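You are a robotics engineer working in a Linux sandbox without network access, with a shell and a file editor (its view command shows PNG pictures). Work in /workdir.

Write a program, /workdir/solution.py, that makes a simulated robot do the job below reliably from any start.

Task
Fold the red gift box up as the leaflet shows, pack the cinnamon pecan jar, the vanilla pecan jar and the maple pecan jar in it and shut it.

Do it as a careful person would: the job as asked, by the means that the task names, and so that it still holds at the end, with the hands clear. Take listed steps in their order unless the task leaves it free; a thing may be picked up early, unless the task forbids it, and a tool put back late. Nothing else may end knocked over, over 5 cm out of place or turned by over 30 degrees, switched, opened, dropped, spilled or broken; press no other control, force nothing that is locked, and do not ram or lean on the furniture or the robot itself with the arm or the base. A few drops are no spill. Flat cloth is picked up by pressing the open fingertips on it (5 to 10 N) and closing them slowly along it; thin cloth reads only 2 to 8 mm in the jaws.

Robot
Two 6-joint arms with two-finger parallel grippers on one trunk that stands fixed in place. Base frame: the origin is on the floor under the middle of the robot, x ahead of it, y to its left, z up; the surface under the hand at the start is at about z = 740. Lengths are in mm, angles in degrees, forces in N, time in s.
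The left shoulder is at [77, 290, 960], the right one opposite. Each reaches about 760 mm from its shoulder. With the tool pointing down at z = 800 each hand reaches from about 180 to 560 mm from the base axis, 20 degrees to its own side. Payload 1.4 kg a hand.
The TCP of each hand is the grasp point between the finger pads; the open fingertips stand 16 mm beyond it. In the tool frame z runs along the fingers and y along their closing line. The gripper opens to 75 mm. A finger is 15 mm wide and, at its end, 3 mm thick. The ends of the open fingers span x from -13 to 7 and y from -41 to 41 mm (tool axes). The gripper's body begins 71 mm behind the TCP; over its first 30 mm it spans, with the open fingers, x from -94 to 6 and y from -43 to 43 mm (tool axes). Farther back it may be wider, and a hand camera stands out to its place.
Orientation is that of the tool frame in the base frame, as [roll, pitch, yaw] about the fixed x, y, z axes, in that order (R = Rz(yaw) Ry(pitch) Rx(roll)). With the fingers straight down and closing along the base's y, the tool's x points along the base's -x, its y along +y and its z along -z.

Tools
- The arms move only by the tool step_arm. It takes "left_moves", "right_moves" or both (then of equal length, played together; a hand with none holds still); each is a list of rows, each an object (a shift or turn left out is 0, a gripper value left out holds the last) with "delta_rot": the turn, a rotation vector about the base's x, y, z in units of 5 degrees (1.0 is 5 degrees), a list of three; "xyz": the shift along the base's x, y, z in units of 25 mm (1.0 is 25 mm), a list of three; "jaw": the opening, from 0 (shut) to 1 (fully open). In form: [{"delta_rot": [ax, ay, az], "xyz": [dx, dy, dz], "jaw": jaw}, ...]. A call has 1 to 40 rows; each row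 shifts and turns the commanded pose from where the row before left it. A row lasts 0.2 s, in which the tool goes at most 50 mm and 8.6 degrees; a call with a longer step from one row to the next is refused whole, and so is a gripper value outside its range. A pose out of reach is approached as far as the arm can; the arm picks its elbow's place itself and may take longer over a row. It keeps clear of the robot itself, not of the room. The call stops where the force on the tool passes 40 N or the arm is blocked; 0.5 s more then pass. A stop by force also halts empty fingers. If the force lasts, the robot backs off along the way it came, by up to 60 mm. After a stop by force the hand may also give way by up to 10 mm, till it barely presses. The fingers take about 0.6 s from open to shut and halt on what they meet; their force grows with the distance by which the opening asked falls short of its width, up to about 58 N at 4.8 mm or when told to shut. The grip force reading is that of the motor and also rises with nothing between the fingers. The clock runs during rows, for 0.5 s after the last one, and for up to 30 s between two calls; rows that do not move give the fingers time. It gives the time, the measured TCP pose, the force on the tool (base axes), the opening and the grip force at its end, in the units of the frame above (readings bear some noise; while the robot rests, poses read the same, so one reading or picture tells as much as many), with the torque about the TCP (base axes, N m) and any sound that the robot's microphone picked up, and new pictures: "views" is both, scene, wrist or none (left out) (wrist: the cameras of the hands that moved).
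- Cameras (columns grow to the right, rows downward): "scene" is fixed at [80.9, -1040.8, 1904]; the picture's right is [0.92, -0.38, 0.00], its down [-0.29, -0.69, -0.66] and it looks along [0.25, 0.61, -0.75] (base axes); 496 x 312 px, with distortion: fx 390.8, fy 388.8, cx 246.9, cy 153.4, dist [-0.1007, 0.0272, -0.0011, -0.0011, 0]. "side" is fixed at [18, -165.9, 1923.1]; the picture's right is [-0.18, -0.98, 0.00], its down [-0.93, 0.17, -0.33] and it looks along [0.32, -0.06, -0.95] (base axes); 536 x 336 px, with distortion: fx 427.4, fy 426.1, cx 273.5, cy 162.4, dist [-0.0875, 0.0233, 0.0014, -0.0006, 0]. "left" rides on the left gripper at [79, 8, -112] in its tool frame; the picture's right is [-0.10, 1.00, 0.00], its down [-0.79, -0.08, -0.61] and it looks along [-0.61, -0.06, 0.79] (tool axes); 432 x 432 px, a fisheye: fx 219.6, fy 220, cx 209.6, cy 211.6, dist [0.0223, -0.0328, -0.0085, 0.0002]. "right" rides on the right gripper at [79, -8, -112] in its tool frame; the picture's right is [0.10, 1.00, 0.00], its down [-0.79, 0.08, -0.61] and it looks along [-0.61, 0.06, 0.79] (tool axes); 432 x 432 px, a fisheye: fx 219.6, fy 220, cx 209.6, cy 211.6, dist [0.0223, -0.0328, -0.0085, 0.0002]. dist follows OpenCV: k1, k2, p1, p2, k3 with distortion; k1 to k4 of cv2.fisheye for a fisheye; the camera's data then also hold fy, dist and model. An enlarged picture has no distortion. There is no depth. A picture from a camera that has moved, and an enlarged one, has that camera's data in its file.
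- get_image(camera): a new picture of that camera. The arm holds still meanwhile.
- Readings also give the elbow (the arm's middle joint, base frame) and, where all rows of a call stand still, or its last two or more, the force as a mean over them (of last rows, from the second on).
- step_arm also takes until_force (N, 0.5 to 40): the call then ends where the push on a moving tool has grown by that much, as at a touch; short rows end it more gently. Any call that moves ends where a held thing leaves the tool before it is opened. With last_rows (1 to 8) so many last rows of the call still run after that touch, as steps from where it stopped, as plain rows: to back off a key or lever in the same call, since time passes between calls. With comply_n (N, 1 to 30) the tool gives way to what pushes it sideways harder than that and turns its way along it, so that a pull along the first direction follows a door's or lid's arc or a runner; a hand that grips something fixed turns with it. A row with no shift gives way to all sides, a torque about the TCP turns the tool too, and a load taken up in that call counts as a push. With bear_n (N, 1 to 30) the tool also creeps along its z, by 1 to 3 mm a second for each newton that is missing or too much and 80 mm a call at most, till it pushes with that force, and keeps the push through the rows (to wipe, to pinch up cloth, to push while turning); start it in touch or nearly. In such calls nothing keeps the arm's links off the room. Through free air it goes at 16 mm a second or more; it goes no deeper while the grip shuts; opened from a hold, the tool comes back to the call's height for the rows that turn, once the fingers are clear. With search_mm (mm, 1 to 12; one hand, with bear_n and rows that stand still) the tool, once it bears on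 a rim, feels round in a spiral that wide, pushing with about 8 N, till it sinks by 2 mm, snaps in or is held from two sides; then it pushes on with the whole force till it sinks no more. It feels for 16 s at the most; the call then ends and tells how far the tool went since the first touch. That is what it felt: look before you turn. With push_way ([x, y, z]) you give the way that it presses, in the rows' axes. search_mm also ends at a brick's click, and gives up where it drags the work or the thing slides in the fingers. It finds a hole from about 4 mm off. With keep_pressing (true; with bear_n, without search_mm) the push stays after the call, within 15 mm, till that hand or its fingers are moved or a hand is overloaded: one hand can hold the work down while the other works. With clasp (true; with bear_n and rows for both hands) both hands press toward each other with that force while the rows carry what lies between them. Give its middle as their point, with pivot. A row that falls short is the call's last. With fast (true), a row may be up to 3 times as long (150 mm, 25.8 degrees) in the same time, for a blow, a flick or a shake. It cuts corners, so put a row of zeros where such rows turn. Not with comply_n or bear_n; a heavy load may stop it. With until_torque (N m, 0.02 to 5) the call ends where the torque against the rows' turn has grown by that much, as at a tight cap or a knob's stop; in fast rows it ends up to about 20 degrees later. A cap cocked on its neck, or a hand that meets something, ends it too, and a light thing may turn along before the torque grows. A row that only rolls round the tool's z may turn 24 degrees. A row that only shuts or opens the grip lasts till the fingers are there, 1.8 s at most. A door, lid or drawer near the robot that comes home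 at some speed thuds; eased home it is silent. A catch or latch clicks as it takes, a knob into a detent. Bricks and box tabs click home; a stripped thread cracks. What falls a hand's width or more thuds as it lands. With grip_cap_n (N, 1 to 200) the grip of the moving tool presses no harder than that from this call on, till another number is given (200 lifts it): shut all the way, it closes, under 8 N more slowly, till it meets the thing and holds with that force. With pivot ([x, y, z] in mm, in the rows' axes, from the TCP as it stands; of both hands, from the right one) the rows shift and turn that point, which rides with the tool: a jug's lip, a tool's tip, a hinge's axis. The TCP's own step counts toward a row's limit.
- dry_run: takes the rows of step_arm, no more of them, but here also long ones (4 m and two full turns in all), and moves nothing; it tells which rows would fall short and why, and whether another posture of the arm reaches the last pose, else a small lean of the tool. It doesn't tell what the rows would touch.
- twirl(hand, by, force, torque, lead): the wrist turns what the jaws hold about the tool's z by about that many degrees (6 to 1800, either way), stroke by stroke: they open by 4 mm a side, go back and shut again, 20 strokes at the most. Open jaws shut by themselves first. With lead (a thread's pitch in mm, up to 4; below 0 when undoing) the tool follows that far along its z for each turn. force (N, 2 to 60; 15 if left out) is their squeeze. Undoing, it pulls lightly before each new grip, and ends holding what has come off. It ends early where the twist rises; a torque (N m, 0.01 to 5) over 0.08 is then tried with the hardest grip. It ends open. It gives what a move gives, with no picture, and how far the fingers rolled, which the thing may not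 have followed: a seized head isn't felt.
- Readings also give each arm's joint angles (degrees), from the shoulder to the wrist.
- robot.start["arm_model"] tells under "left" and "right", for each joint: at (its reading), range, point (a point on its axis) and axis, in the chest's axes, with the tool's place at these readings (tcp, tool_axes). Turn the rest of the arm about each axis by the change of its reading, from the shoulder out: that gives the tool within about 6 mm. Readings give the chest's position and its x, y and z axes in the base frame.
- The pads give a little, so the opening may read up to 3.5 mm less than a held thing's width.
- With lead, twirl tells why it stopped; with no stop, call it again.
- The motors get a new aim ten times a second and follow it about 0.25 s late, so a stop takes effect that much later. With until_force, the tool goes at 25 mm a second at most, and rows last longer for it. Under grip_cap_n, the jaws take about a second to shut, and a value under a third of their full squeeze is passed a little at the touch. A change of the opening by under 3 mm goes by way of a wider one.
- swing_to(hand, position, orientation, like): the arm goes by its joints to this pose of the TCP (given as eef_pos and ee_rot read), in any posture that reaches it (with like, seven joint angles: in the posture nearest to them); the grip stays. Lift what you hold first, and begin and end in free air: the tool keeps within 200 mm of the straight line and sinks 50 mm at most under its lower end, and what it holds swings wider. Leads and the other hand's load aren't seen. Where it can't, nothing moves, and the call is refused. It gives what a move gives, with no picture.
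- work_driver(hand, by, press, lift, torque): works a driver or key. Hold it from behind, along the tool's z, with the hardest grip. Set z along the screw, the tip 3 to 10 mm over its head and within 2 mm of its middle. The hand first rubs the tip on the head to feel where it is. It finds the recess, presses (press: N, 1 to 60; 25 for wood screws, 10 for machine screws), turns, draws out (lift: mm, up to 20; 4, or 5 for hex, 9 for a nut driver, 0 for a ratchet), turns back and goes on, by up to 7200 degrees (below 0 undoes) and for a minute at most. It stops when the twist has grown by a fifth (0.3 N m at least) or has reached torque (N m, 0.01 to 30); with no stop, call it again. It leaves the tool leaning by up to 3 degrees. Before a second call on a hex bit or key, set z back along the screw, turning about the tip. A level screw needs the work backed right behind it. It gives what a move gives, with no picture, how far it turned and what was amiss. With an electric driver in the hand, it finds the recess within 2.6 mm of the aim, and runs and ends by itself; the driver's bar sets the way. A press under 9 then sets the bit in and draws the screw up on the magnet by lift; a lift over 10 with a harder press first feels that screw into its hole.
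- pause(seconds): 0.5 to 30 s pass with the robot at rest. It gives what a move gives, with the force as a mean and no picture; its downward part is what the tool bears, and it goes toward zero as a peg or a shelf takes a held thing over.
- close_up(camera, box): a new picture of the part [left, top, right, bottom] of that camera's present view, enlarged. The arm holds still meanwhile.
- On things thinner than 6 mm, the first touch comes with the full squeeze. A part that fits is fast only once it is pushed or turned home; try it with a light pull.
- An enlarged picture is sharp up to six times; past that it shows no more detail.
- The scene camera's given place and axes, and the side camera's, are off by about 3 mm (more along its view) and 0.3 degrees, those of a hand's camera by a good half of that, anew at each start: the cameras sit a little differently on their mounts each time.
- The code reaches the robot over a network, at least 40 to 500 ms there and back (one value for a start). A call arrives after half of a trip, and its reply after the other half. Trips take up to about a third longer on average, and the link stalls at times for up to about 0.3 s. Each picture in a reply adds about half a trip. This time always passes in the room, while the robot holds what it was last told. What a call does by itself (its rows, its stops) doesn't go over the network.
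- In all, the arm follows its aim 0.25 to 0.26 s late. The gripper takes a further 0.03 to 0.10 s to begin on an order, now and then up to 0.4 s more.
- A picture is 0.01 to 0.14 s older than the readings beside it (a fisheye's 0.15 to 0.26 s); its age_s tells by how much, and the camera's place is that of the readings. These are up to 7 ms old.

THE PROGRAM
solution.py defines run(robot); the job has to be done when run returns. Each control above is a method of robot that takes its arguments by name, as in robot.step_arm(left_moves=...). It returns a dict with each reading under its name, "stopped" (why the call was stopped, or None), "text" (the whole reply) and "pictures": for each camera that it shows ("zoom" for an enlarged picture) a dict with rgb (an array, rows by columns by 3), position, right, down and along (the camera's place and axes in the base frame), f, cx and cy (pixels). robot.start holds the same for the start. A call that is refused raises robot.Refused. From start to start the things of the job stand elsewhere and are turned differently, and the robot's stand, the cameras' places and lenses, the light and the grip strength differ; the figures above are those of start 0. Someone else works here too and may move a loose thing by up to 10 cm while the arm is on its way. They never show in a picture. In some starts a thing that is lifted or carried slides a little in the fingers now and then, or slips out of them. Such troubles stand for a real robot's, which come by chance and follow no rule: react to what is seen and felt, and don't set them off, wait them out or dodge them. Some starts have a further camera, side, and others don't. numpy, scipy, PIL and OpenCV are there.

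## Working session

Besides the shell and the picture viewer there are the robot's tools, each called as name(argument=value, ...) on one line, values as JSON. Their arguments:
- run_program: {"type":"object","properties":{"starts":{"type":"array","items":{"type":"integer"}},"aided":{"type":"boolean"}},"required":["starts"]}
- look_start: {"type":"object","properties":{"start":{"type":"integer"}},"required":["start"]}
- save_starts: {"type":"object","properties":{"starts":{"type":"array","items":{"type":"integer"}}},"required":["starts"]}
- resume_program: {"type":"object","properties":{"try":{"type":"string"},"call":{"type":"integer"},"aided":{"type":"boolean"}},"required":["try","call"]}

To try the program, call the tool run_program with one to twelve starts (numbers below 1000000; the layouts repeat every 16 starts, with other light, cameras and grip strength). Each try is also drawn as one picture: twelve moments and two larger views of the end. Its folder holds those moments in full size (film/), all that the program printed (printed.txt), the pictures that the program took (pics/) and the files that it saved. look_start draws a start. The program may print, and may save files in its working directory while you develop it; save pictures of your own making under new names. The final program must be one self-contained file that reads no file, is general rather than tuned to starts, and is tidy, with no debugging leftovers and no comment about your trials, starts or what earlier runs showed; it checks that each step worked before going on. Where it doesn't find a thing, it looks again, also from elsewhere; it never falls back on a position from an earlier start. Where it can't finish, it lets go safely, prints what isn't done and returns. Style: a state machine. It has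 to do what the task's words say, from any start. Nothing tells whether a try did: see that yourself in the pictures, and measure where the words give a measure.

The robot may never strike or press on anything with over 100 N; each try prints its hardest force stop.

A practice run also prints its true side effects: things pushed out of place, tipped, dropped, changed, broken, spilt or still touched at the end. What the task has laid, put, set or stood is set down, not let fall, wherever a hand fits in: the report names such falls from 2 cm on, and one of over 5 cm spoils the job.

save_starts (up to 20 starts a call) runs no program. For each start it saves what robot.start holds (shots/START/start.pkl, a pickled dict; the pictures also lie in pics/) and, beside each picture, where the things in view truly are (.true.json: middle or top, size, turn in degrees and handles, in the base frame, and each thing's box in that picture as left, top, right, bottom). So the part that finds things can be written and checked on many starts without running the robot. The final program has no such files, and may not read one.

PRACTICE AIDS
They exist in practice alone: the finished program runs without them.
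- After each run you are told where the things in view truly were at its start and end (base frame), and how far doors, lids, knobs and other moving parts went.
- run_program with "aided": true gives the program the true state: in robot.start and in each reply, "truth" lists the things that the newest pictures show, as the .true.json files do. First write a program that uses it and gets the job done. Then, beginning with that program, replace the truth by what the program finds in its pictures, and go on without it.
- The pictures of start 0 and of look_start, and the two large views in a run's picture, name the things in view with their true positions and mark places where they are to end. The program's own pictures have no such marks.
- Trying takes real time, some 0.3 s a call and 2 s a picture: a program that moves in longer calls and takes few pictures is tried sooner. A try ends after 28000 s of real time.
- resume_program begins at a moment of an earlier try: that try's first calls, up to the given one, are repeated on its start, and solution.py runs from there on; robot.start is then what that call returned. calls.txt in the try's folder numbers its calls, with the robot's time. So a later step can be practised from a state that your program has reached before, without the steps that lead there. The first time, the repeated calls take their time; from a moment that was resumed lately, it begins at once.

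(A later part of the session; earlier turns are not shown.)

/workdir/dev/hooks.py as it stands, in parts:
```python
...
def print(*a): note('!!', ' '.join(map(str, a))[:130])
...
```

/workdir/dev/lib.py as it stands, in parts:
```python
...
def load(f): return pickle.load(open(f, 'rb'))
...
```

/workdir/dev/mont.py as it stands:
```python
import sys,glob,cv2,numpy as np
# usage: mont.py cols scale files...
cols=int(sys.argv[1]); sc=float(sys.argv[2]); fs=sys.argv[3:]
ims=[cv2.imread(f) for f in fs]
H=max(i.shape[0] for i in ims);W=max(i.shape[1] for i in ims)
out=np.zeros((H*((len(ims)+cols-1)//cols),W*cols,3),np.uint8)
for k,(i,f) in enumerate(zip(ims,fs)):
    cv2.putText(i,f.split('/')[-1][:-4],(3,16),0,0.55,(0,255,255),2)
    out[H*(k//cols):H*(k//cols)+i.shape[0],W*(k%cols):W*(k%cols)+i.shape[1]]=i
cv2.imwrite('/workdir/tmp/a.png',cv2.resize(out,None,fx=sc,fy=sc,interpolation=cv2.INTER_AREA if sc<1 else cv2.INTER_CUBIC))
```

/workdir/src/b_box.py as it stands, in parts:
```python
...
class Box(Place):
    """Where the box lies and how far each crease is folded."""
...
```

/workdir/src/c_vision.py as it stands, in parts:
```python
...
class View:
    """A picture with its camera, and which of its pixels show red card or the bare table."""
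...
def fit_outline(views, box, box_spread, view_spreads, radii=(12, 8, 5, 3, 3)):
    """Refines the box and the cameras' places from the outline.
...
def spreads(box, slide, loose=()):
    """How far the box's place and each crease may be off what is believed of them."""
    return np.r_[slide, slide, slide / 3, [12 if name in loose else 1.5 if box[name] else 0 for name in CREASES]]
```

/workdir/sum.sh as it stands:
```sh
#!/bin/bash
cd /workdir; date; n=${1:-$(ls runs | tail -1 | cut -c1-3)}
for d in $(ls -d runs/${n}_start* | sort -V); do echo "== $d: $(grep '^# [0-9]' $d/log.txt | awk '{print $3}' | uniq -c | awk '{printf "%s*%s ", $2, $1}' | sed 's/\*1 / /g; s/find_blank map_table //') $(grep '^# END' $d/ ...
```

```bash
cd /workdir; ./sum.sh
```

```text
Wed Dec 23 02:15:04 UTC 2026
== runs/074_start0: clear_jars*2 place_blank*2 front_wall*5 front_ears*2 back_ears*6 side_walls*4 lock_left*2 lock_right*2 pack_jars*12  # END pack_jars t=659 real=881 cpu=26
  !! packing the jars: the vanilla jar is not where it was	# 374 pack_jars
  !! packing the jars: the vanilla jar is not where it was	# 403 pack_jars
  !! packing the jars: the vanilla jar is not where it was	# 433 pack_jars
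  !! packing the jars: the vanilla jar is not where it was	# 463 pack_jars
  !! packing the jars: the vanilla jar is not where it was	# 495 pack_jars
  !! packing the jars: the vanilla jar is not where it was	# END pack_jars
== runs/074_start1: clear_jars*3 place_blank*2 front_wall*4 front_ears*2 back_ears*8 side_walls*4 lock_left*6  # END lock_left t=693 real=848 cpu=20
  !! locking the left wall: the tabs did not click home	# 381 lock_left
  !! locking the left wall: the box is not where it was	# 394 lock_left
  !! locking the left wall: the box is not where it was	# 407 lock_left
  !! locking the left wall: out of reach	# 443 lock_left
  !! locking the left wall: out of reach	# END lock_left
== runs/074_start3: clear_jars*3 place_blank*2 front_wall*5 front_ears*2 back_ears*6 side_walls*3 lock_left*2 lock_right*2 pack_jars*12  # END pack_jars t=865 real=1050 cpu=30
  !! locking the right wall: stopped in row 5 (right hand): the force on the tool passed its limit at 48 N	# 346 lock_right
  !! packing the jars: stopped in row 4 (right hand): the force on the tool passed its limit at 44 N	# 418 pack_jars
  !! packing the jars: the box is not where it was	# 498 pack_jars
== runs/074_start4: clear_jars*5 place_blank*2 front_wall*5 front_ears*2 back_ears*7 side_walls*4 lock_left*2 lock_right*2 pack_jars*4 fold_wings*3 shut_lid*9  # END shut_lid t=920 real=1190 cpu=28
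  !! putting the jars out of the way: the vanilla jar is not where it was	# 58 clear_jars
  !! shutting the lid: the box is not where it was	# 525 shut_lid
  !! shutting the lid: stopped in row 2 (left hand): the force on the tool passed its limit at 40 N	# 558 shut_lid
  !! shutting the lid: stopped in row 2 (left hand): the force on the tool passed its limit at 40 N	# 575 shut_lid
  !! shutting the lid: the box is not where it was	# 607 shut_lid
== runs/074_start5: clear_jars*9  # END clear_jars t=231 real=271 cpu=13
  !! putting the jars out of the way: out of reach	# 50 clear_jars
  !! putting the jars out of the way: stopped in row 4 (right hand): the force on the tool passed its limit at 61 N	# 86 clear_jars
  !! putting the jars out of the way: stopped in row 4 (right hand): the force on the tool passed its limit at 46 N	# 122 clear_jars
  !! putting the jars out of the way: out of reach	# 163 clear_jars
== runs/074_start6: clear_jars place_blank*3 front_wall*6 front_ears*2 back_ears*7 side_walls*4 lock_left*2 lock_right*4  # END lock_right t=600 real=810 cpu=17
  !! locking the left wall: stopped in row 5 (left hand): the force on the tool passed its limit at 44 N	# 332 lock_left
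  !! locking the right wall: the box is not where it was	# 345 lock_right
  !! locking the right wall: the box is not where it was	# 358 lock_right
  !! locking the right wall: the box is not where it was	# 371 lock_right
  !! locking the right wall: the box is not where it was	# END lock_right
== runs/074_start7: clear_jars*2 place_blank*2 front_wall*5 front_ears*2 back_ears*6 side_walls*3 lock_left*2 lock_right*2 pack_jars*6 fold_wings*3 shut_lid*3  # END done t=779 real=955 cpu=22
  !! packing the jars: the vanilla jar is not where it was	# 384 pack_jars
== runs/074_start8: clear_jars*3 place_blank*2 front_wall*5 front_ears*2 back_ears*6 side_walls*3 lock_left*2 lock_right*4  # END lock_right t=543 real=676 cpu=17
  !! locking the left wall: stopped in row 5 (left hand): the force on the tool passed its limit at 40 N	# 326 lock_left
  !! locking the right wall: the box is not where it was	# 346 lock_right
  !! locking the right wall: the box is not where it was	# 365 lock_right
  !! locking the right wall: the box is not where it was	# 385 lock_right
  !! locking the right wall: the box is not where it was	# END lock_right
== runs/074_start9: clear_jars*3 place_blank*2 front_wall*7 front_ears*2 back_ears*7 side_walls*4 lock_left*2 lock_right*2 pack_jars*6 fold_wings*3 shut_lid*3  # END done t=950 real=1217 cpu=24
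  !! locking the right wall: stopped in row 4 (right hand): the force on the tool passed its limit at 48 N	# 404 lock_right
  !! packing the jars: the cinnamon jar is not where it was	# 420 pack_jars
== runs/074_start10: clear_jars place_blank*2 front_wall*5 front_ears*2 back_ears*7 side_walls*3 lock_left*2 lock_right*2 pack_jars*4 fold_wings*3 shut_lid*3  # END done t=683 real=863 cpu=20
  !! locking the right wall: stopped in row 5 (right hand): the force on the tool passed its limit at 45 N	# 327 lock_right
== runs/074_start13: clear_jars*2 place_blank*2 front_wall*4 front_ears*2 back_ears*6 side_walls*3 lock_left*6  # END lock_left t=588 real=752 cpu=17
  !! locking the left wall: the tabs did not click home	# 299 lock_left
  !! locking the left wall: the box is not where it was	# 312 lock_left
== runs/074_start15: clear_jars*3 place_blank*2 front_wall*5 front_ears*2 back_ears*6 side_walls*3 lock_left*2 lock_right*2 pack_jars*4 fold_wings*3 shut_lid*9  # END shut_lid t=890 real=1094 cpu=24
  !! locking the right wall: stopped in row 5 (right hand): the force on the tool passed its limit at 53 N	# 336 lock_right
  !! shutting the lid: out of reach	# 467 shut_lid
```

```bash
cd /workdir; for s in 1 6 8 13; do echo "=== $s"; awk '/lock_left/{f=1} f' runs/074_start$s/log.txt | cut -c1-170 | head -24; done
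```

```text
=== 1
# 336 lock_left t=522 real=626
  339 aim  err 13,10,1 R152/0.95(2,1,-2) L209/0.99(2,3,1) feL=88/82
  344 grip right back ear | R 98,-100,28 e 2,0,0 F -3,0,1 o1.9
  347 grip left back ear | L 56,101,50 e 0,1,1 F 0,0,2 o2.0
  353 look 428,-1,1 err 12,11,0 L131/0.99(0,-1,1) R221/0.95(-3,2,0) 
  360 grip right ears | R 4,-101,15 e 0,-1,1 F -4,-1,9 o1.6
  363 look 428,-2,1 err 12,10,0 L136/0.99(0,0,-1) feR=83/89
   > 367 stopped in row 1 (left hand): the held thing left the tool; the commanded pose is now the measured one
  369 press 16 clicks 0 | L 20,102,10 e -9,2,-3 F -8,4,34 o9.4 topL=61
   > 371 stopped in row 6 (left hand): the held thing left the tool; the commanded pose is now the measured one
  374 press 16 clicks 0 | L 17,102,9 e -13,2,-4 F -9,2,37 o9.1 topL=62
   > 377 stopped in row 1 (left hand): the held thing left the tool; the commanded pose is now the measured one
  379 press 16 clicks 0 | L 17,102,9 e -12,2,-4 F -12,3,37 o9.2 topL=65
  !! locking the left wall: the tabs did not click home
# 381 lock_left t=589 real=735
  384 trouble | L 19,171,78 e -1,-1,-1 F 1,0,0 o55.9 | R 5,-99,16 e 3,0,2 F -1,-1,0 o1.6
  391 look 465,0,-3 err 47,7,1 tilt 42 L135/0.81(3,5,-4) R123/0.87(4,-5,-2) back=-9 outerL=38/51 innerL=77/104 outerR=52/32 innerR=19/19
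  394 aim  err 47,7,1 tilt 42 L23/0.84BAD R26/0.75BAD back=-8/42 innerL=76/120 outerR=53/32
  !! locking the left wall: the box is not where it was
# 394 lock_left t=606 real=757
  397 trouble | L 11,63,22 e 2,-1,4 F 1,0,2 o0.0 | R 23,-59,29 e 12,5,11 F -2,0,2 o0.0
  404 look 460,3,1 err 49,9,2 tilt 42 L133/0.82(1,1,-3) R115/0.86(4,-1,-2) front=80/74 back=-10 outerL=31/41 innerL=72/102 outerR=53/32 innerR=19/19
  407 aim  err 51,9,2 tilt 39 L21/0.86BAD R22/0.79BAD front=80/74 back=-9/42 outerL=31/41 innerL=73/111 outerR=53/32
  !! locking the left wall: the box is not where it was
=== 6
# 296 lock_left t=480 real=643
  299 aim  err 9,8,1 R173/0.95(3,1,-1) L222/0.98(1,3,-1) 
  303 grip right back ear | R 98,-99,29 e 2,1,1 F -3,-1,1 o1.7
  306 grip left back ear | L 56,101,50 e -1,1,1 F 0,-1,4 o2.0
  312 look 424,0,-1 err 8,10,0 L136/0.99(0,-2,1) R245/0.96(0,2,-2) 
  319 grip right ears | R 5,-99,17 e 1,1,3 F -6,0,12 o2.7
  322 look 424,-1,0 err 8,8,1 L162/0.99(0,0,0) 
   > 325 stopped in row 13 (left hand): the held thing left the tool; the commanded pose is now the measured one
   > 326 stopped in row 1 (left hand): the held thing left the tool; the commanded pose is now the measured one
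  329 press 16 clicks 0 | L 21,101,11 e -9,1,-2 F -9,3,36 o9.1 topL=60
   > 332 stopped in row 5 (left hand): the force on the tool passed its limit at 44 N
  !! locking the left wall: stopped in row 5 (left hand): the force on the tool passed its limit at 44 N (the readings are from after t
# 332 lock_left t=533 real=733
  335 trouble | L 23,100,17 e 0,0,0 F -6,3,14 o9.7 | R 6,-98,19 e 3,1,5 F -1,-1,0 o2.7
  342 look 467,13,0 err 39,30,1 tilt 46 L93/0.76(2,1,-1) R125/0.86(-1,-3,-1) back=-11 outerL=94/52 innerL=20/101 outerR=44/33 innerR=13/18 feR=86/81
# 342 lock_right t=543 real=751
  345 aim  err 36,31,2 tilt 44 L24/0.52BAD back=-10/44 outerL=96/51 innerL=21/101 outerR=45/33 innerR=13/18 feR=86/81
  !! locking the right wall: the box is not where it was
# 345 lock_right t=548 real=756
  348 trouble | L -67,104,77 e -7,4,-7 F 0,-1,3 o36.2 | R -44,-176,234 e 10,2,9 F 1,0,1 o74.6
  355 look 467,1,0 err 34,24,1 tilt 43 L99/0.78(1,-1,0) R127/0.85(0,-1,0) back=-10/43 outerL=93/51 innerL=19/101 outerR=47/33 innerR=12/18 feR=86/81
  358 aim  err 34,24,1 tilt 43 L15/0.31BAD back=-9/43 outerL=93/51 innerL=19/101 innerR=12/18 feR=86/81
  !! locking the right wall: the box is not where it was
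# 358 lock_right t=564 real=774
=== 8
# 294 lock_left t=410 real=512
  297 aim  err 4,9,0 R174/0.95(2,0,-2) L270/0.98(1,1,0) feL=86/81
  301 grip right back ear | R 96,-102,31 e -1,-2,3 F -3,-1,-1 o1.9
  304 grip left back ear | L 58,100,49 e 1,0,1 F 0,0,1 o2.0
  310 look 423,0,0 err 1,8,0 L138/0.99(1,-1,1) R234/0.95(-1,1,-1) 
  317 grip right ears | R 6,-99,16 e 2,1,2 F -4,-1,6 o2.1
  320 look 424,0,0 err 3,8,0 L150/0.99(0,-1,-1) feR=83/90
   > 326 stopped in row 5 (left hand): the force on the tool passed its limit at 40 N
  !! locking the left wall: stopped in row 5 (left hand): the force on the tool passed its limit at 40 N (the readings are from after t
# 326 lock_left t=453 real=570
  329 trouble | L 34,87,28 e 0,0,0 F -6,3,11 o16.2 | R 8,-104,17 e 5,-4,3 F 2,-3,0 o2.2
  336 look 426,-7,1 err 5,8,0 L231/0.95(0,0,0) R256/0.96(0,0,2) back=45 outerL=115/50 innerL=9/103 outerR=31 innerR=18/18
# 336 lock_right t=464 real=587
  339 aim  err 5,8,0 L128/0.87(1,3,0) outerL=115/50 innerL=9/103
  346 look 422,3,1 err 57,48,41 tilt 18 L16/0.60BAD R23/0.29BAD front=85/76 back=46/39 outerL=116/34 innerL=10/104 feL=83/66 beL=89/82
  !! locking the right wall: the box is not where it was
# 346 lock_right t=474 real=598
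  349 trouble | L -25,95,58 e 5,-5,4 F 2,-2,2 o6.1 | R 1,-163,233 e 12,2,8 F -1,1,0 o75.0
  356 look 417,-113,24 err 42,-68,64 tilt 41 L37/0.55(-8,-1,2) R21/0.27BAD front=85/76 outerL=115/38 innerL=9/104 feL=82/68 outerR=-24/26 innerR=18/17
  359 aim  err 26,-54,57 tilt 36 L37/0.74(-2,11,-10) front=85/78 outerL=115/38 innerL=9/52 feL=82/71 beL=90/82 outerR=-24/26
  365 look 425,0,0 err -2,63,29 tilt 26 L4/0.32BAD R27/0.22BAD outerL=117/38 innerL=10/104 feL=82/72 beL=90/82 outerR=-24/26
  !! locking the right wall: the box is not where it was
# 365 lock_right t=495 real=624
  368 trouble | L -29,100,54 e 1,0,0 F 2,-3,0 o6.2 | R -1,-163,232 e 9,2,7 F 0,0,0 o75.0
=== 13
# 247 lock_left t=390 real=495
  250 aim  err 5,7,0 R170/0.97(1,-2,-2) L213/0.99(1,3,0) feL=86/80
  254 grip right back ear | R 97,-100,30 e 1,0,2 F -4,-2,0 o1.9
  257 grip left back ear | L 57,101,49 e 1,1,0 F 0,1,2 o2.2
  263 look 425,-1,0 err 4,7,0 L127/0.99(-1,-1,1) R219/0.95(0,2,-1) 
  270 grip right ears | R 5,-100,15 e 1,0,1 F -3,-2,7 o2.3
  273 look 425,-1,0 err 5,6,0 L143/0.99(0,0,-1) feR=83/90
   > 279 stopped in row 13 (left hand): the held thing left the tool; the commanded pose is now the measured one
   > 280 stopped in row 1 (left hand): the held thing left the tool; the commanded pose is now the measured one
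   > 282 stopped in row 1 (left hand): the held thing left the tool; the commanded pose is now the measured one
  284 press 16 clicks 0 | L 23,101,11 e -7,1,-2 F -2,0,30 o9.4 topL=57
  286 press 20 clicks 0 | L 23,100,11 e -7,0,-3 F -5,3,32 o9.5 topL=59
   > 289 stopped in row 1 (left hand): the held thing left the tool; the commanded pose is now the measured one
   > 290 stopped in row 2 (left hand): the held thing left the tool; the commanded pose is now the measured one
  292 press 16 clicks 0 | L 20,102,11 e -10,2,-3 F -9,4,32 o9.7 topL=61
  296 press 16 clicks 0 | L 19,102,9 e -11,2,-4 F -11,4,36 o9.9 topL=64
   > 297 stopped in row 1 (left hand): the held thing left the tool; the commanded pose is now the measured one
  !! locking the left wall: the tabs did not click home
# 299 lock_left t=466 real=605
  302 trouble | L 16,173,72 e -4,1,-7 F -1,0,-2 o55.8 | R 6,-98,16 e 3,2,2 F -2,0,0 o2.3
  309 look 460,-4,-5 err 38,-1,1 tilt 41 L136/0.78(4,4,-3) R113/0.82(3,-5,0) back=-9 outerL=36/51 innerL=25/107 outerR=68/32 innerR=3/18
  312 aim  err -20,13,24 L10/-0.20BAD R14/0.54BAD back=-9/41 outerL=36/44 innerL=25/118 outerR=68/32
  !! locking the left wall: the box is not where it was
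# 312 lock_left t=482 real=624
```

```bash
cd /workdir; for s in 0 3 4 7 9 10 15; do echo "=== $s"; awk '/lock_left/{f=1} /pack_jars/{f=0} f' runs/074_start$s/log.txt | grep -E 'press|heard|stopped in|grip right ears' | cut -c1-120 ; done
```

```text
=== 0
  295 grip right ears | R 5,-100,17 e 1,0,3 F -9,-1,20 o2.6
   > 303 stopped in row 1 (left hand): the held thing left the tool; the commanded pose is now the measured one
  305 press 16 clicks 0 | L 19,102,10 e -10,2,-3 F -5,-2,30 o8.9 topL=69
  307 press 20 clicks 0 | L 18,103,9 e -11,3,-4 F -5,-2,30 o8.9 topL=69
  309 press 24 clicks 0 | L 17,103,8 e -13,3,-5 F -8,1,33 o9.0 topL=70
   > 310 heard: click, click
   > 331 stopped in row 3 (right hand): the held thing left the tool; the commanded pose is now the measured one
   > 332 heard: click, click
  333 press 16 clicks 2 | R 21,-99,8 e -9,1,-5 F -6,-2,33 o10.5 topR=89 front=84
=== 3
  300 grip right ears | R 4,-99,14 e 0,1,0 F -3,-1,5 o2.1
   > 309 stopped in row 2 (left hand): the held thing left the tool; the commanded pose is now the measured one
   > 310 stopped in row 3 (left hand): the held thing left the tool; the commanded pose is now the measured one
  312 press 16 clicks 0 | L 23,101,12 e -7,1,-1 F -7,2,30 o9.7 topL=68
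  314 press 20 clicks 0 | L 20,103,9 e -10,3,-4 F -4,0,28 o9.7 topL=69
  316 press 24 clicks 0 | L 19,103,7 e -11,3,-6 F -6,2,30 o9.2 topL=70
  318 press 28 clicks 0 | L 17,104,6 e -12,4,-7 F -6,3,34 o9.8 topL=70
   > 321 heard: click, click
  322 press 16 clicks 2 | L 14,102,6 e -15,2,-7 F -11,1,30 o9.3 topL=89
   > 343 stopped in row 13 (right hand): the held thing left the tool; the commanded pose is now the measured one
   > 344 stopped in row 1 (right hand): the held thing left the tool; the commanded pose is now the measured one
   > 346 heard: click, click
   > 346 stopped in row 5 (right hand): the force on the tool passed its limit at 48 N
  !! locking the right wall: stopped in row 5 (right hand): the force on the tool passed its limit at 48 N (the readings
=== 4
  370 grip right ears | R 0,-100,13 e -4,0,-1 F 0,-1,5 o3.0
   > 379 stopped in row 13 (left hand): the held thing left the tool; the commanded pose is now the measured one
   > 381 stopped in row 5 (left hand): the held thing left the tool; the commanded pose is now the measured one
   > 382 heard: click, click
  383 press 16 clicks 2 | L 20,99,12 e -9,-1,-1 F -7,-1,28 o9.5 topL=84
   > 406 heard: click, click
   > 406 stopped in row 5 (right hand): the held thing left the tool; the commanded pose is now the measured one
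  408 press 16 clicks 2 | R 20,-98,9 e -9,2,-4 F -7,-2,31 o9.5 topR=89 front=90
=== 7
  295 grip right ears | R 4,-99,15 e 0,1,1 F -4,-3,12 o2.8
  305 press 16 clicks 0 | L 31,92,22 e 1,-8,9 F -14,8,33 o20.3 topL=96
   > 308 heard: click, click
   > 308 stopped in row 5 (left hand): the held thing left the tool; the commanded pose is now the measured one
  310 press 16 clicks 2 | L 27,96,13 e -3,-4,0 F -4,1,26 o9.9 topL=90
  335 press 16 clicks 0 | R 31,-89,20 e 1,11,7 F -12,-4,27 o17.1 topR=79
  337 press 20 clicks 0 | R 30,-88,20 e 0,12,7 F -9,-3,27 o16.5 topR=77
  339 press 24 clicks 0 | R 30,-90,19 e 0,10,6 F -8,-2,27 o13.5 topR=77
   > 340 heard: click, click
   > 340 stopped in row 1 (right hand): the held thing left the tool; the commanded pose is now the measured one
  342 press 28 clicks 2 | R 16,-97,6 e -14,3,-7 F 9,4,22 o9.4 topR=90
=== 9
  371 grip right ears | R 4,-98,17 e 0,2,3 F -8,-3,16 o2.4
   > 379 stopped in row 1 (left hand): the held thing left the tool; the commanded pose is now the measured one
   > 380 heard: click, click
  381 press 16 clicks 2 | L 23,102,10 e -7,2,-3 F -6,-3,29 o9.5 topL=86
   > 403 stopped in row 1 (right hand): the held thing left the tool; the commanded pose is now the measured one
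   > 404 heard: click, click
   > 404 stopped in row 4 (right hand): the force on the tool passed its limit at 48 N
  !! locking the right wall: stopped in row 4 (right hand): the force on the tool passed its limit at 48 N (the readings
=== 10
  291 grip right ears | R 5,-99,17 e 1,1,3 F -4,-1,13 o2.5
   > 299 stopped in row 13 (left hand): the held thing left the tool; the commanded pose is now the measured one
   > 301 heard: click, click
  302 press 16 clicks 2 | L 24,98,13 e -6,-2,0 F -9,1,29 o9.6 topL=81
   > 325 stopped in row 13 (right hand): the held thing left the tool; the commanded pose is now the measured one
   > 327 heard: click, click
   > 327 stopped in row 5 (right hand): the force on the tool passed its limit at 45 N
  !! locking the right wall: stopped in row 5 (right hand): the force on the tool passed its limit at 45 N (the readings
=== 15
  305 grip right ears | R 5,-101,15 e 1,-1,1 F 1,1,2 o2.9
   > 312 heard: click, click
   > 312 stopped in row 5 (left hand): the held thing left the tool; the commanded pose is now the measured one
  314 press 16 clicks 2 | L 20,97,9 e -9,-3,-4 F -6,0,29 o9.6 topL=89
   > 334 stopped in row 13 (right hand): the held thing left the tool; the commanded pose is now the measured one
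   > 336 stopped in row 5 (right hand): the force on the tool passed its limit at 53 N
  !! locking the right wall: stopped in row 5 (right hand): the force on the tool passed its limit at 53 N (the readings
```

```bash
cd /workdir; cat > dev/angs.py <<'E'
import sys,pickle,glob,re
run,lo,hi=sys.argv[1],int(sys.argv[2]),int(sys.argv[3])
for f in sorted(glob.glob('/workdir/runs/%s/*_fit.pkl'%run)):
    n=int(f.split('/')[-1][:4])
    if lo<=n<=hi:
        v,pose,ang,slide,loose,p,A=pickle.load(open(f,'rb'))
        print(n,p,' '.join('%s=%d'%(k.replace('front_ear','fe').replace('back_ear','be'),round(x)) for k,x in sorted(A.items()) if len(sys.argv)<5 or re.match(sys.argv[4],k)))
E
for s in 0 1 3 4 6 7 8 9 10 13 15; do n=$(grep -m1 'lock_left' runs/074_start$s/log.txt | awk '{print $2}'); echo "== $s"; python3 dev/angs.py 074_start$s $((n-1)) $((n+32)) 'front|back'; done; ls runs/074_start1/*press* runs/074_start13/*press*; python3 dev/mont.py 3 1.4 runs/074_start1/0369_press* runs/074_start6/0329_press* runs/074_start13/0284_press* runs/074_start0/0305_press* runs/074_start7/0305_press* runs/074_start4/0383_press*
```

```text
== 0
274 [342.  -2.  -1.   0.] beL=91 beR=90 feL=82 feR=81
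277 [342.  -2.  -1.   0.] beL=91 beR=90 feL=82 feR=81
290 [417.   0.  -1.   1.] back=91 beL=91 feL=82 feR=81
298 [417.   0.   0.   0.] beL=90 beR=90 feL=82 feR=90
== 1
336 [324. -90.   2.   0.] beL=91 beR=92 feL=82 feR=79
339 [324. -90.   2.   0.] back=0 beL=91 beR=92 feL=82
353 [416. -12.   1.   0.] back=91 beL=89 feL=82 feR=79
363 [416. -12.   1.   0.] beL=89 beR=89 feL=82 feR=89
== 3
279 [322. -84.   0.   0.] beL=92 beR=92 front=85 feL=83 feR=82
282 [322. -84.   0.   0.] beL=92 beR=92 feL=83 feR=82
295 [420.  -6.   1.   0.] back=91 beL=89 feL=82 feR=82
303 [419.  -6.   1.   0.] beL=89 beR=90 feL=84 feR=90
== 4
349 [326.  81.  -2.   0.] beL=90 beR=90 front=83 feL=80 feR=83
352 [326.  81.  -2.   0.] beL=90 beR=90 feL=80 feR=83
366 [420.   1.  -3.   0.] back=91 beL=93 feL=80 feR=83
373 [417.   1.  -4.   0.] beL=90 beR=88 front=90 feL=85 feR=88
== 6
296 [ 328. -100.   -4.    0.] beL=91 beR=91 front=78 feL=81 feR=81
299 [ 328. -100.   -4.    0.] back=0 beL=91 beR=91 feL=81
312 [416. -10.  -1.   1.] back=88 beL=90 feL=81 feR=81
322 [416.  -9.  -1.   0.] beL=90 beR=91 feL=81 feR=91
== 7
272 [ 315. -131.    0.    0.] beL=91 beR=91 feL=82 feR=83
275 [ 315. -131.    0.    0.] beL=91 beR=91 feL=82 feR=83
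289 [415.  -4.  -1.   2.] beL=90 beR=91 feL=82 feR=83
298 [414.  -3.   0.   0.] beL=90 beR=90 feL=82 feR=90
== 8
294 [341. -30.   0.   0.] beL=91 beR=91 front=83 feL=81 feR=81
297 [341. -30.   0.   0.] beL=91 beR=91 feL=81 feR=81
310 [422.  -8.   0.   1.] back=89 beL=90 feL=81 feR=81
320 [421.  -8.   0.   0.] beL=90 beR=90 feL=81 feR=90
== 9
350 [346.   3.   1.   0.] beL=92 beR=92 front=83 feL=83 feR=82
353 [346.   3.   1.   0.] beL=92 beR=92 feL=83 feR=82
366 [420.   1.   0.   1.] back=90 beL=89 feL=83 feR=82
374 [420.   1.   0.   0.] beL=89 beR=91 feL=83 feR=91
== 10
267 [352.   2.   0.   0.] beL=91 beR=91 front=83 feL=82 feR=82
270 [352.   2.   0.   0.] beL=91 beR=91 feL=82 feR=82
285 [419.  -2.  -1.   1.] back=90 beL=90 feL=82 feR=81
294 [419.  -2.   0.   0.] beL=89 beR=90 feL=82 feR=90
== 13
247 [360.  -6.  -1.   0.] beL=91 beR=91 feL=80 feR=81
250 [360.  -6.  -1.   0.] beL=91 beR=91 feL=80 feR=81
263 [421.  -8.   0.   1.] back=90 beL=90 feL=80 feR=81
273 [420.  -7.   0.   0.] beL=90 beR=90 feL=80 feR=90
== 15
282 [317. -90.   1.   0.] beL=91 beR=90 front=83 feL=82 feR=81
285 [317. -90.   1.   0.] back=0 beL=91 beR=90 feL=82 feR=81
299 [408.  -5.   1.   1.] back=90 beL=89 feL=82 feR=81
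308 [407.  -5.   1.   0.] beL=89 beR=89 feL=82 feR=89
runs/074_start1/0369_press-16-clicks-0.jpg
runs/074_start1/0374_press-16-clicks-0.jpg
runs/074_start1/0379_press-16-clicks-0.jpg
runs/074_start13/0284_press-16-clicks-0.jpg
runs/074_start13/0286_press-20-clicks-0.jpg
runs/074_start13/0292_press-16-clicks-0.jpg
runs/074_start13/0296_press-16-clicks-0.jpg
```

View /workdir/tmp/a.png

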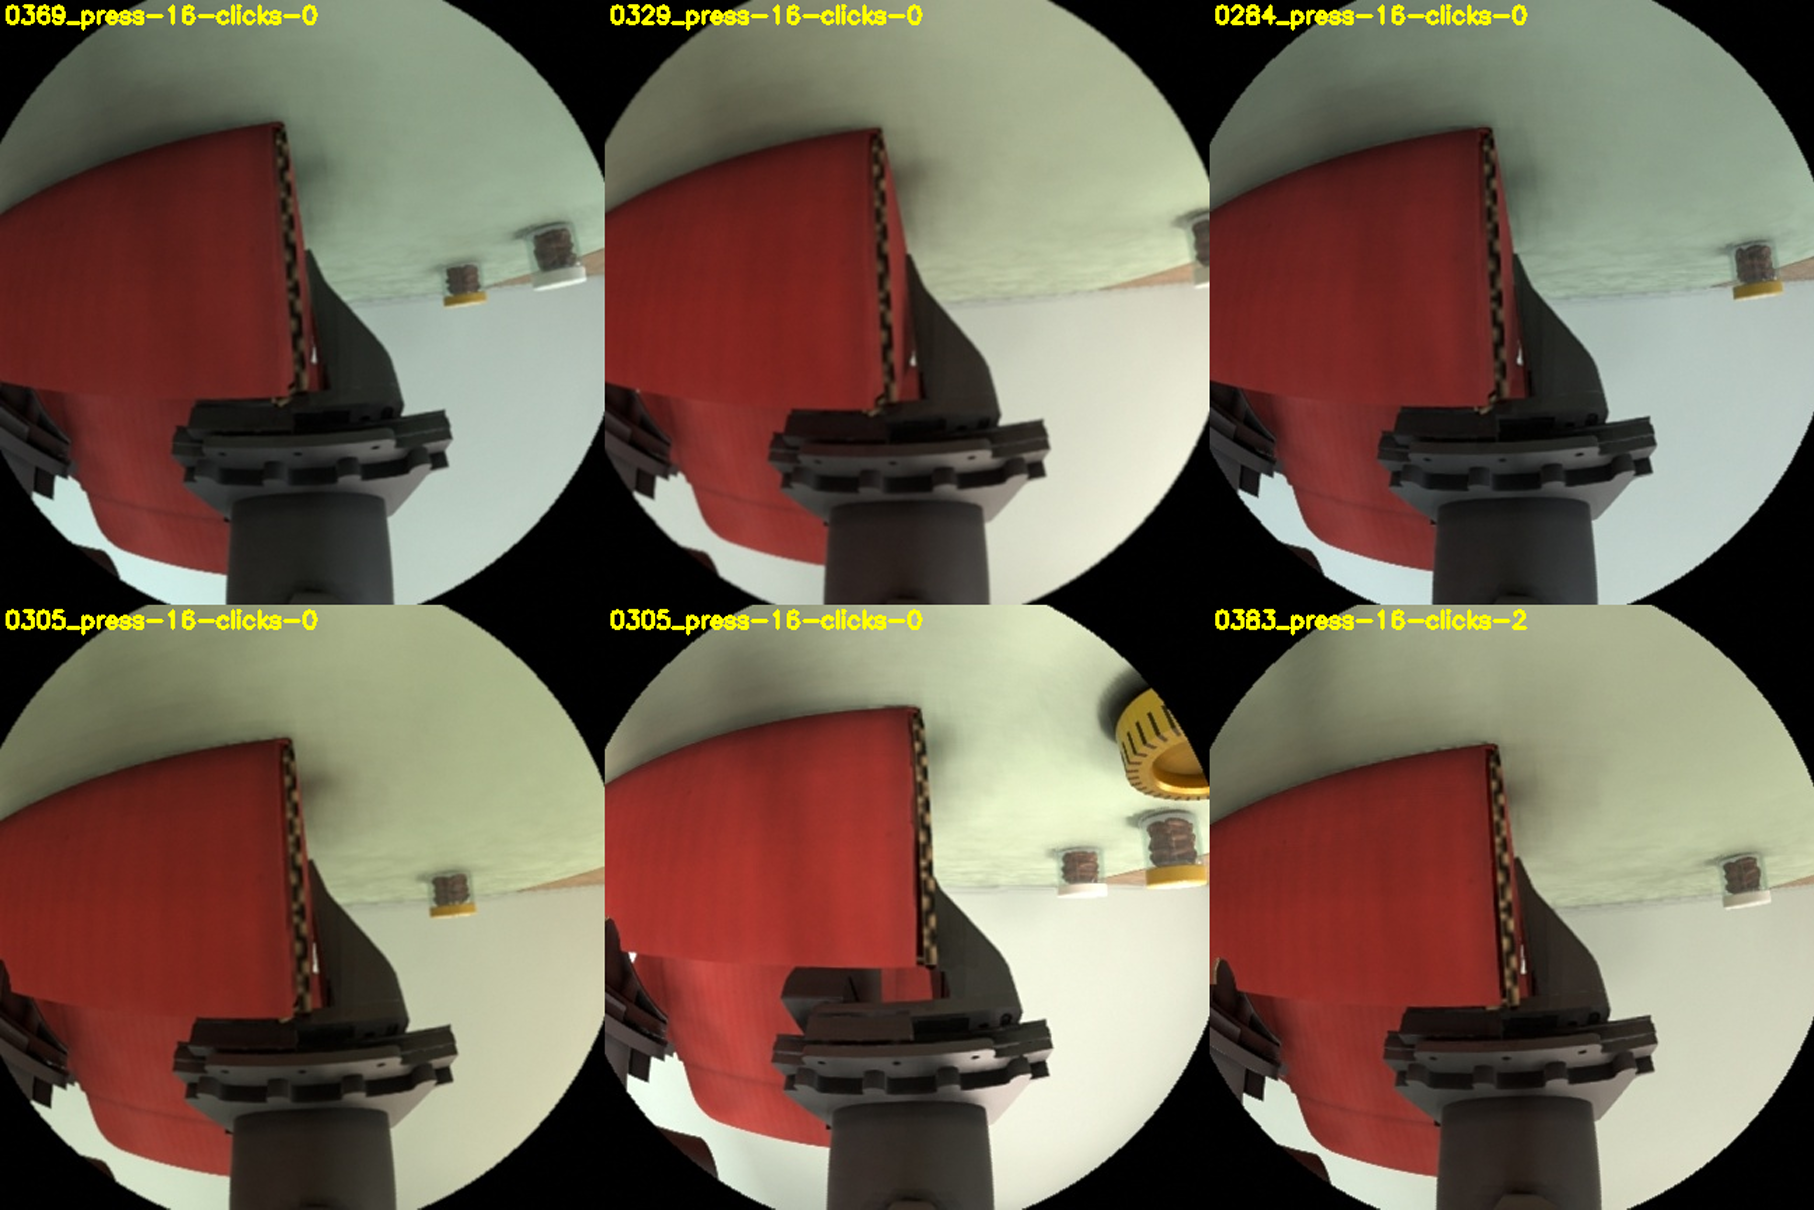

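```bash
cd /workdir; for s in 1 6 13 0 3 8; do echo "== $s"; awk '/front_wall/{f=1} /lock_left/{f=0} f' runs/074_start$s/log.txt | grep -E 'over|front=|stopped' | cut -c1-150 | tail -n +3; n=$(grep -m1 'lock_left' runs/074_start$s/log.txt | awk '{print $2}'); python3 dev/angs.py 074_start$s 100 $((n+32)) 'front$' | grep front | awk '{printf "%s:%s ", $1, $NF}'; echo; done
```

```text
== 1
  141 over | L 33,68,-3 e -5,6,-6 F 1,0,26 o0.0 | R -10,-43,22 e -2,-3,-1 F -7,4,17 o0.0
  146 look 398,-82,3 err 5,2,0 L352/0.97(-1,0,1) R332/0.97(1,0,1) front=81/81 feL=-35/-34 feR=-35/-34
  164 look 331,-75,3 err 6,4,0 L343/0.98(-1,-4,3) R324/0.99(1,3,1) front=81/81 feL=88/82 feR=83/79
  274 over | L 79,64,11 e -3,4,2 F -2,4,7 o0.0 | R 81,-62,10 e -1,-2,1 F -7,-9,20 o0.2
100:front=0 116:front=16 119:front=16 128:front=50 130:front=50 138:front=50 146:front=81 149:front=81 164:front=81 167:front=81 185:front=81 188:front=81 205:front=81 217:front=81 266:front=81 279:front=81 
== 6
  110 look 422,-86,-5 err -3,-2,1 L326/0.98(0,0,0) R339/0.96(0,1,2) front=50/50
  135 over | L 34,68,-2 e -4,6,-5 F 0,-1,26 o0.0 | R -16,-45,22 e -8,-5,-1 F -9,-1,23 o0.0
  140 look 392,-70,-1 err 0,0,1 L342/0.98(-1,1,1) R357/0.97(0,0,1) front=81/81 feL=-36/-35 feR=-36/-35
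  159 look 331,-82,-1 err 0,0,0 L343/0.97(0,-2,2) R329/0.98(0,2,2) front=80/80 feL=86/81 feR=86/82
  243 over | L 81,64,11 e -1,4,2 F -5,6,12 o0.0 | R 80,-64,11 e -2,-3,2 F -2,-4,16 o0.0
102:front=34 110:front=50 123:front=50 125:front=50 132:front=50 140:front=81 143:front=81 159:front=80 162:front=80 177:front=80 180:front=80 195:front=80 207:front=80 237:front=80 248:front=80 296:front=78 
== 13
  115 over | L 35,67,-1 e -3,5,-3 F -1,1,27 o0.0 | R -11,-44,22 e -3,-4,-1 F -10,0,23 o0.4
  120 look 407,-10,0 err 3,6,0 L343/0.97(-1,-1,0) R328/0.98(0,1,1) front=81/82 feL=-36/-35 feR=-36/-35
  138 look 358,-2,0 err 4,8,0 L332/0.97(0,-4,2) R331/0.99(0,3,1) front=78 feL=86/81 feR=84/81
  205 over | L 82,62,8 e 0,2,0 F -6,4,11 o0.3 | R 80,-63,10 e -2,-3,1 F -5,-4,9 o0.0
104:front=50 112:front=50 120:front=82 123:front=82 157:front=78 
== 0
  111 over | L 35,67,-1 e -3,5,-4 F 0,-1,26 o0.0 | R -10,-45,23 e -2,-5,0 F -12,0,26 o0.2
  116 look 413,1,3 err 4,1,0 L354/0.97(-1,-2,0) R330/0.98(0,2,2) front=80/80 feL=-34/-32 feR=-33/-32
  129 over | L 34,67,0 e -4,5,-6 F 1,-1,23 o0.0 | R -7,-47,22 e 1,-7,-1 F -11,0,24 o0.2
  134 look 413,4,3 err 6,2,0 L350/0.97(-1,-3,-1) R336/0.99(0,3,-1) front=87/88 feL=-39/-38 feR=-39/-38
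  152 look 350,0,0 err 6,3,0 L336/0.97(0,-4,3) R340/0.99(-1,4,2) front=88/88 feL=87/82 feR=86/81
  218 over | L 81,64,10 e -1,4,1 F -5,7,15 o0.0 | R 81,-64,10 e -1,-4,1 F -3,-4,11 o0.0
101:front=50 109:front=50 116:front=80 118:front=80 125:front=80 134:front=88 137:front=88 152:front=88 169:front=88 
== 3
  138 over | L 33,68,-2 e -5,6,-6 F 2,-1,27 o0.0 | R -14,-45,22 e -6,-5,-1 F -8,1,23 o0.2
  143 look 405,-84,-5 err 0,0,0 L331/0.95(-1,0,0) R368/0.97(0,0,2) front=81/81 feL=-34/-33 feR=-34/-33
  154 over | L 33,68,-1 e -5,6,-6 F 0,1,27 o0.0 | R -8,-43,21 e 0,-3,-2 F -10,0,25 o0.2
  159 look 405,-82,-5 err 1,0,0 L360/0.95(-1,-1,-1) R343/0.97(1,1,0) front=88/88 feL=-39/-38 feR=-39/-38
  177 look 324,-79,0 err 2,1,0 L340/0.96(-1,-2,2) R326/0.97(1,2,2) front=89 feL=85/83 feR=87/82
  241 over | L 81,65,10 e -1,5,2 F -3,5,16 o0.0 | R 78,-63,9 e -4,-3,0 F -3,-10,23 o0.0
112:front=16 115:front=16 124:front=50 126:front=50 135:front=50 143:front=81 145:front=81 151:front=81 159:front=88 162:front=88 180:front=89 195:front=89 206:front=89 235:front=89 246:front=89 279:front=85 
== 8
  144 over | L 33,68,-2 e -5,6,-6 F 1,-1,25 o0.1 | R -10,-43,22 e -2,-3,-1 F -8,1,18 o0.1
  149 look 406,-27,-4 err 1,6,0 L341/0.97(-1,-1,0) R370/0.96(0,1,0) front=81/81 feL=-35/-35 feR=-35/-35
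  160 over | L 33,67,-1 e -5,5,-5 F 1,-1,24 o0.0 | R -1,-45,24 e 7,-5,1 F -5,2,15 o0.0
  165 look 404,-22,-4 err 0,8,0 L344/0.97(-1,-2,-2) R363/0.96(0,1,-1) front=87/88 feL=-38/-38 feR=-38/-38
  183 look 342,-29,0 err 1,9,0 L343/0.96(0,-3,1) R340/0.97(0,3,2) front=87/88 feL=87/81 feR=83/81
  256 over | L 80,64,10 e -2,4,1 F -3,4,12 o0.3 | R 79,-64,10 e -3,-4,1 F -6,-6,16 o0.2
101:front=0 116:front=16 119:front=16 129:front=49 131:front=49 139:front=49 149:front=81 151:front=81 158:front=81 165:front=88 168:front=88 183:front=88 204:front=88 216:front=88 249:front=88 261:front=88 294:front=83 
```

```bash
cd /workdir; cat dev/lib.py; cat > tmp/t.py <<'E'
import sys; sys.path.insert(0,'dev')
from lib import *
import pickle
for s,n in ((0,298),(1,363),(3,303),(4,373),(6,322),(7,298),(8,320),(9,374),(10,294),(13,273),(15,308)):
    v,pose,ang,slide,loose,p,A=pickle.load(open('runs/074_start%d/%04d_fit.pkl'%(s,n),'rb'))
    views=[]
    for d in v:
        d=dict(d); d['rgb']=cv2.imdecode(d['rgb'],1); views.append(View(d))
    box=Box(*pose,ang)
    fit=fit_outline(views,box,spreads(box,3,('front','back')),[(3,1)]*len(views))
    print(s,'front %.0f back %.0f'%(fit.box['front'],fit.box['back']),fit.hits,A.get('front'),A.get('back'))
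E
python3 tmp/t.py; python3 dev/mont.py 3 1.4 runs/074_start1/0363_lookL.jpg runs/074_start13/0273_lookL.jpg runs/074_start4/0373_lookL.jpg
```

```text
import glob, pickle, sys, types
src = ''.join(open(f).read() for f in sorted(glob.glob('/workdir/src/*.py')))
m = types.ModuleType('sol'); sys.modules['sol'] = sys.modules['<run_path>'] = m; exec(compile('\n'.join(l if not l.endswith('#dev') else '' for l in src.split('\n')), 'sol', 'exec'), m.__dict__); globals().update({k: v for k, v in m.__dict__.items() if not k.startswith('__')})
np.set_printoptions(precision=1, suppress=True, linewidth=200)
def fat(d): return View({**d, 'rgb': cv2.imdecode(d['rgb'], 1)})
def load(f): return pickle.load(open(f, 'rb'))
def tile(ims, cols, name='/workdir/tmp/a.png'):
    h = max(i.shape[0] for i in ims); w = max(i.shape[1] for i in ims); rows = -(-len(ims) // cols); o = np.zeros((rows * h, cols * w, 3), 'u1')
    for k, i in enumerate(ims): o[k // cols * h:k // cols * h + i.shape[0], k % cols * w:k % cols * w + i.shape[1]] = i if i.ndim == 3 else i[..., None]
    cv2.imwrite(name, o)
def label(im, t): return cv2.putText(np.ascontiguousarray(im), str(t), (3, 14), 0, .5, (0, 255, 255), 1)
0 front 87 back 90 [163] None None
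1 front 83 back 91 [138] None None
3 front 91 back 91 [173] None None
4 front 92 back 90 [160] 90.5 None
6 front 85 back 88 [164] None None
7 front 89 back 89 [172] None None
8 front 87 back 90 [154] None None
9 front 87 back 90 [172] None None
10 front 87 back 90 [166] None None
13 front 80 back 90 [145] None None
15 front 86 back 90 [171] None None
```

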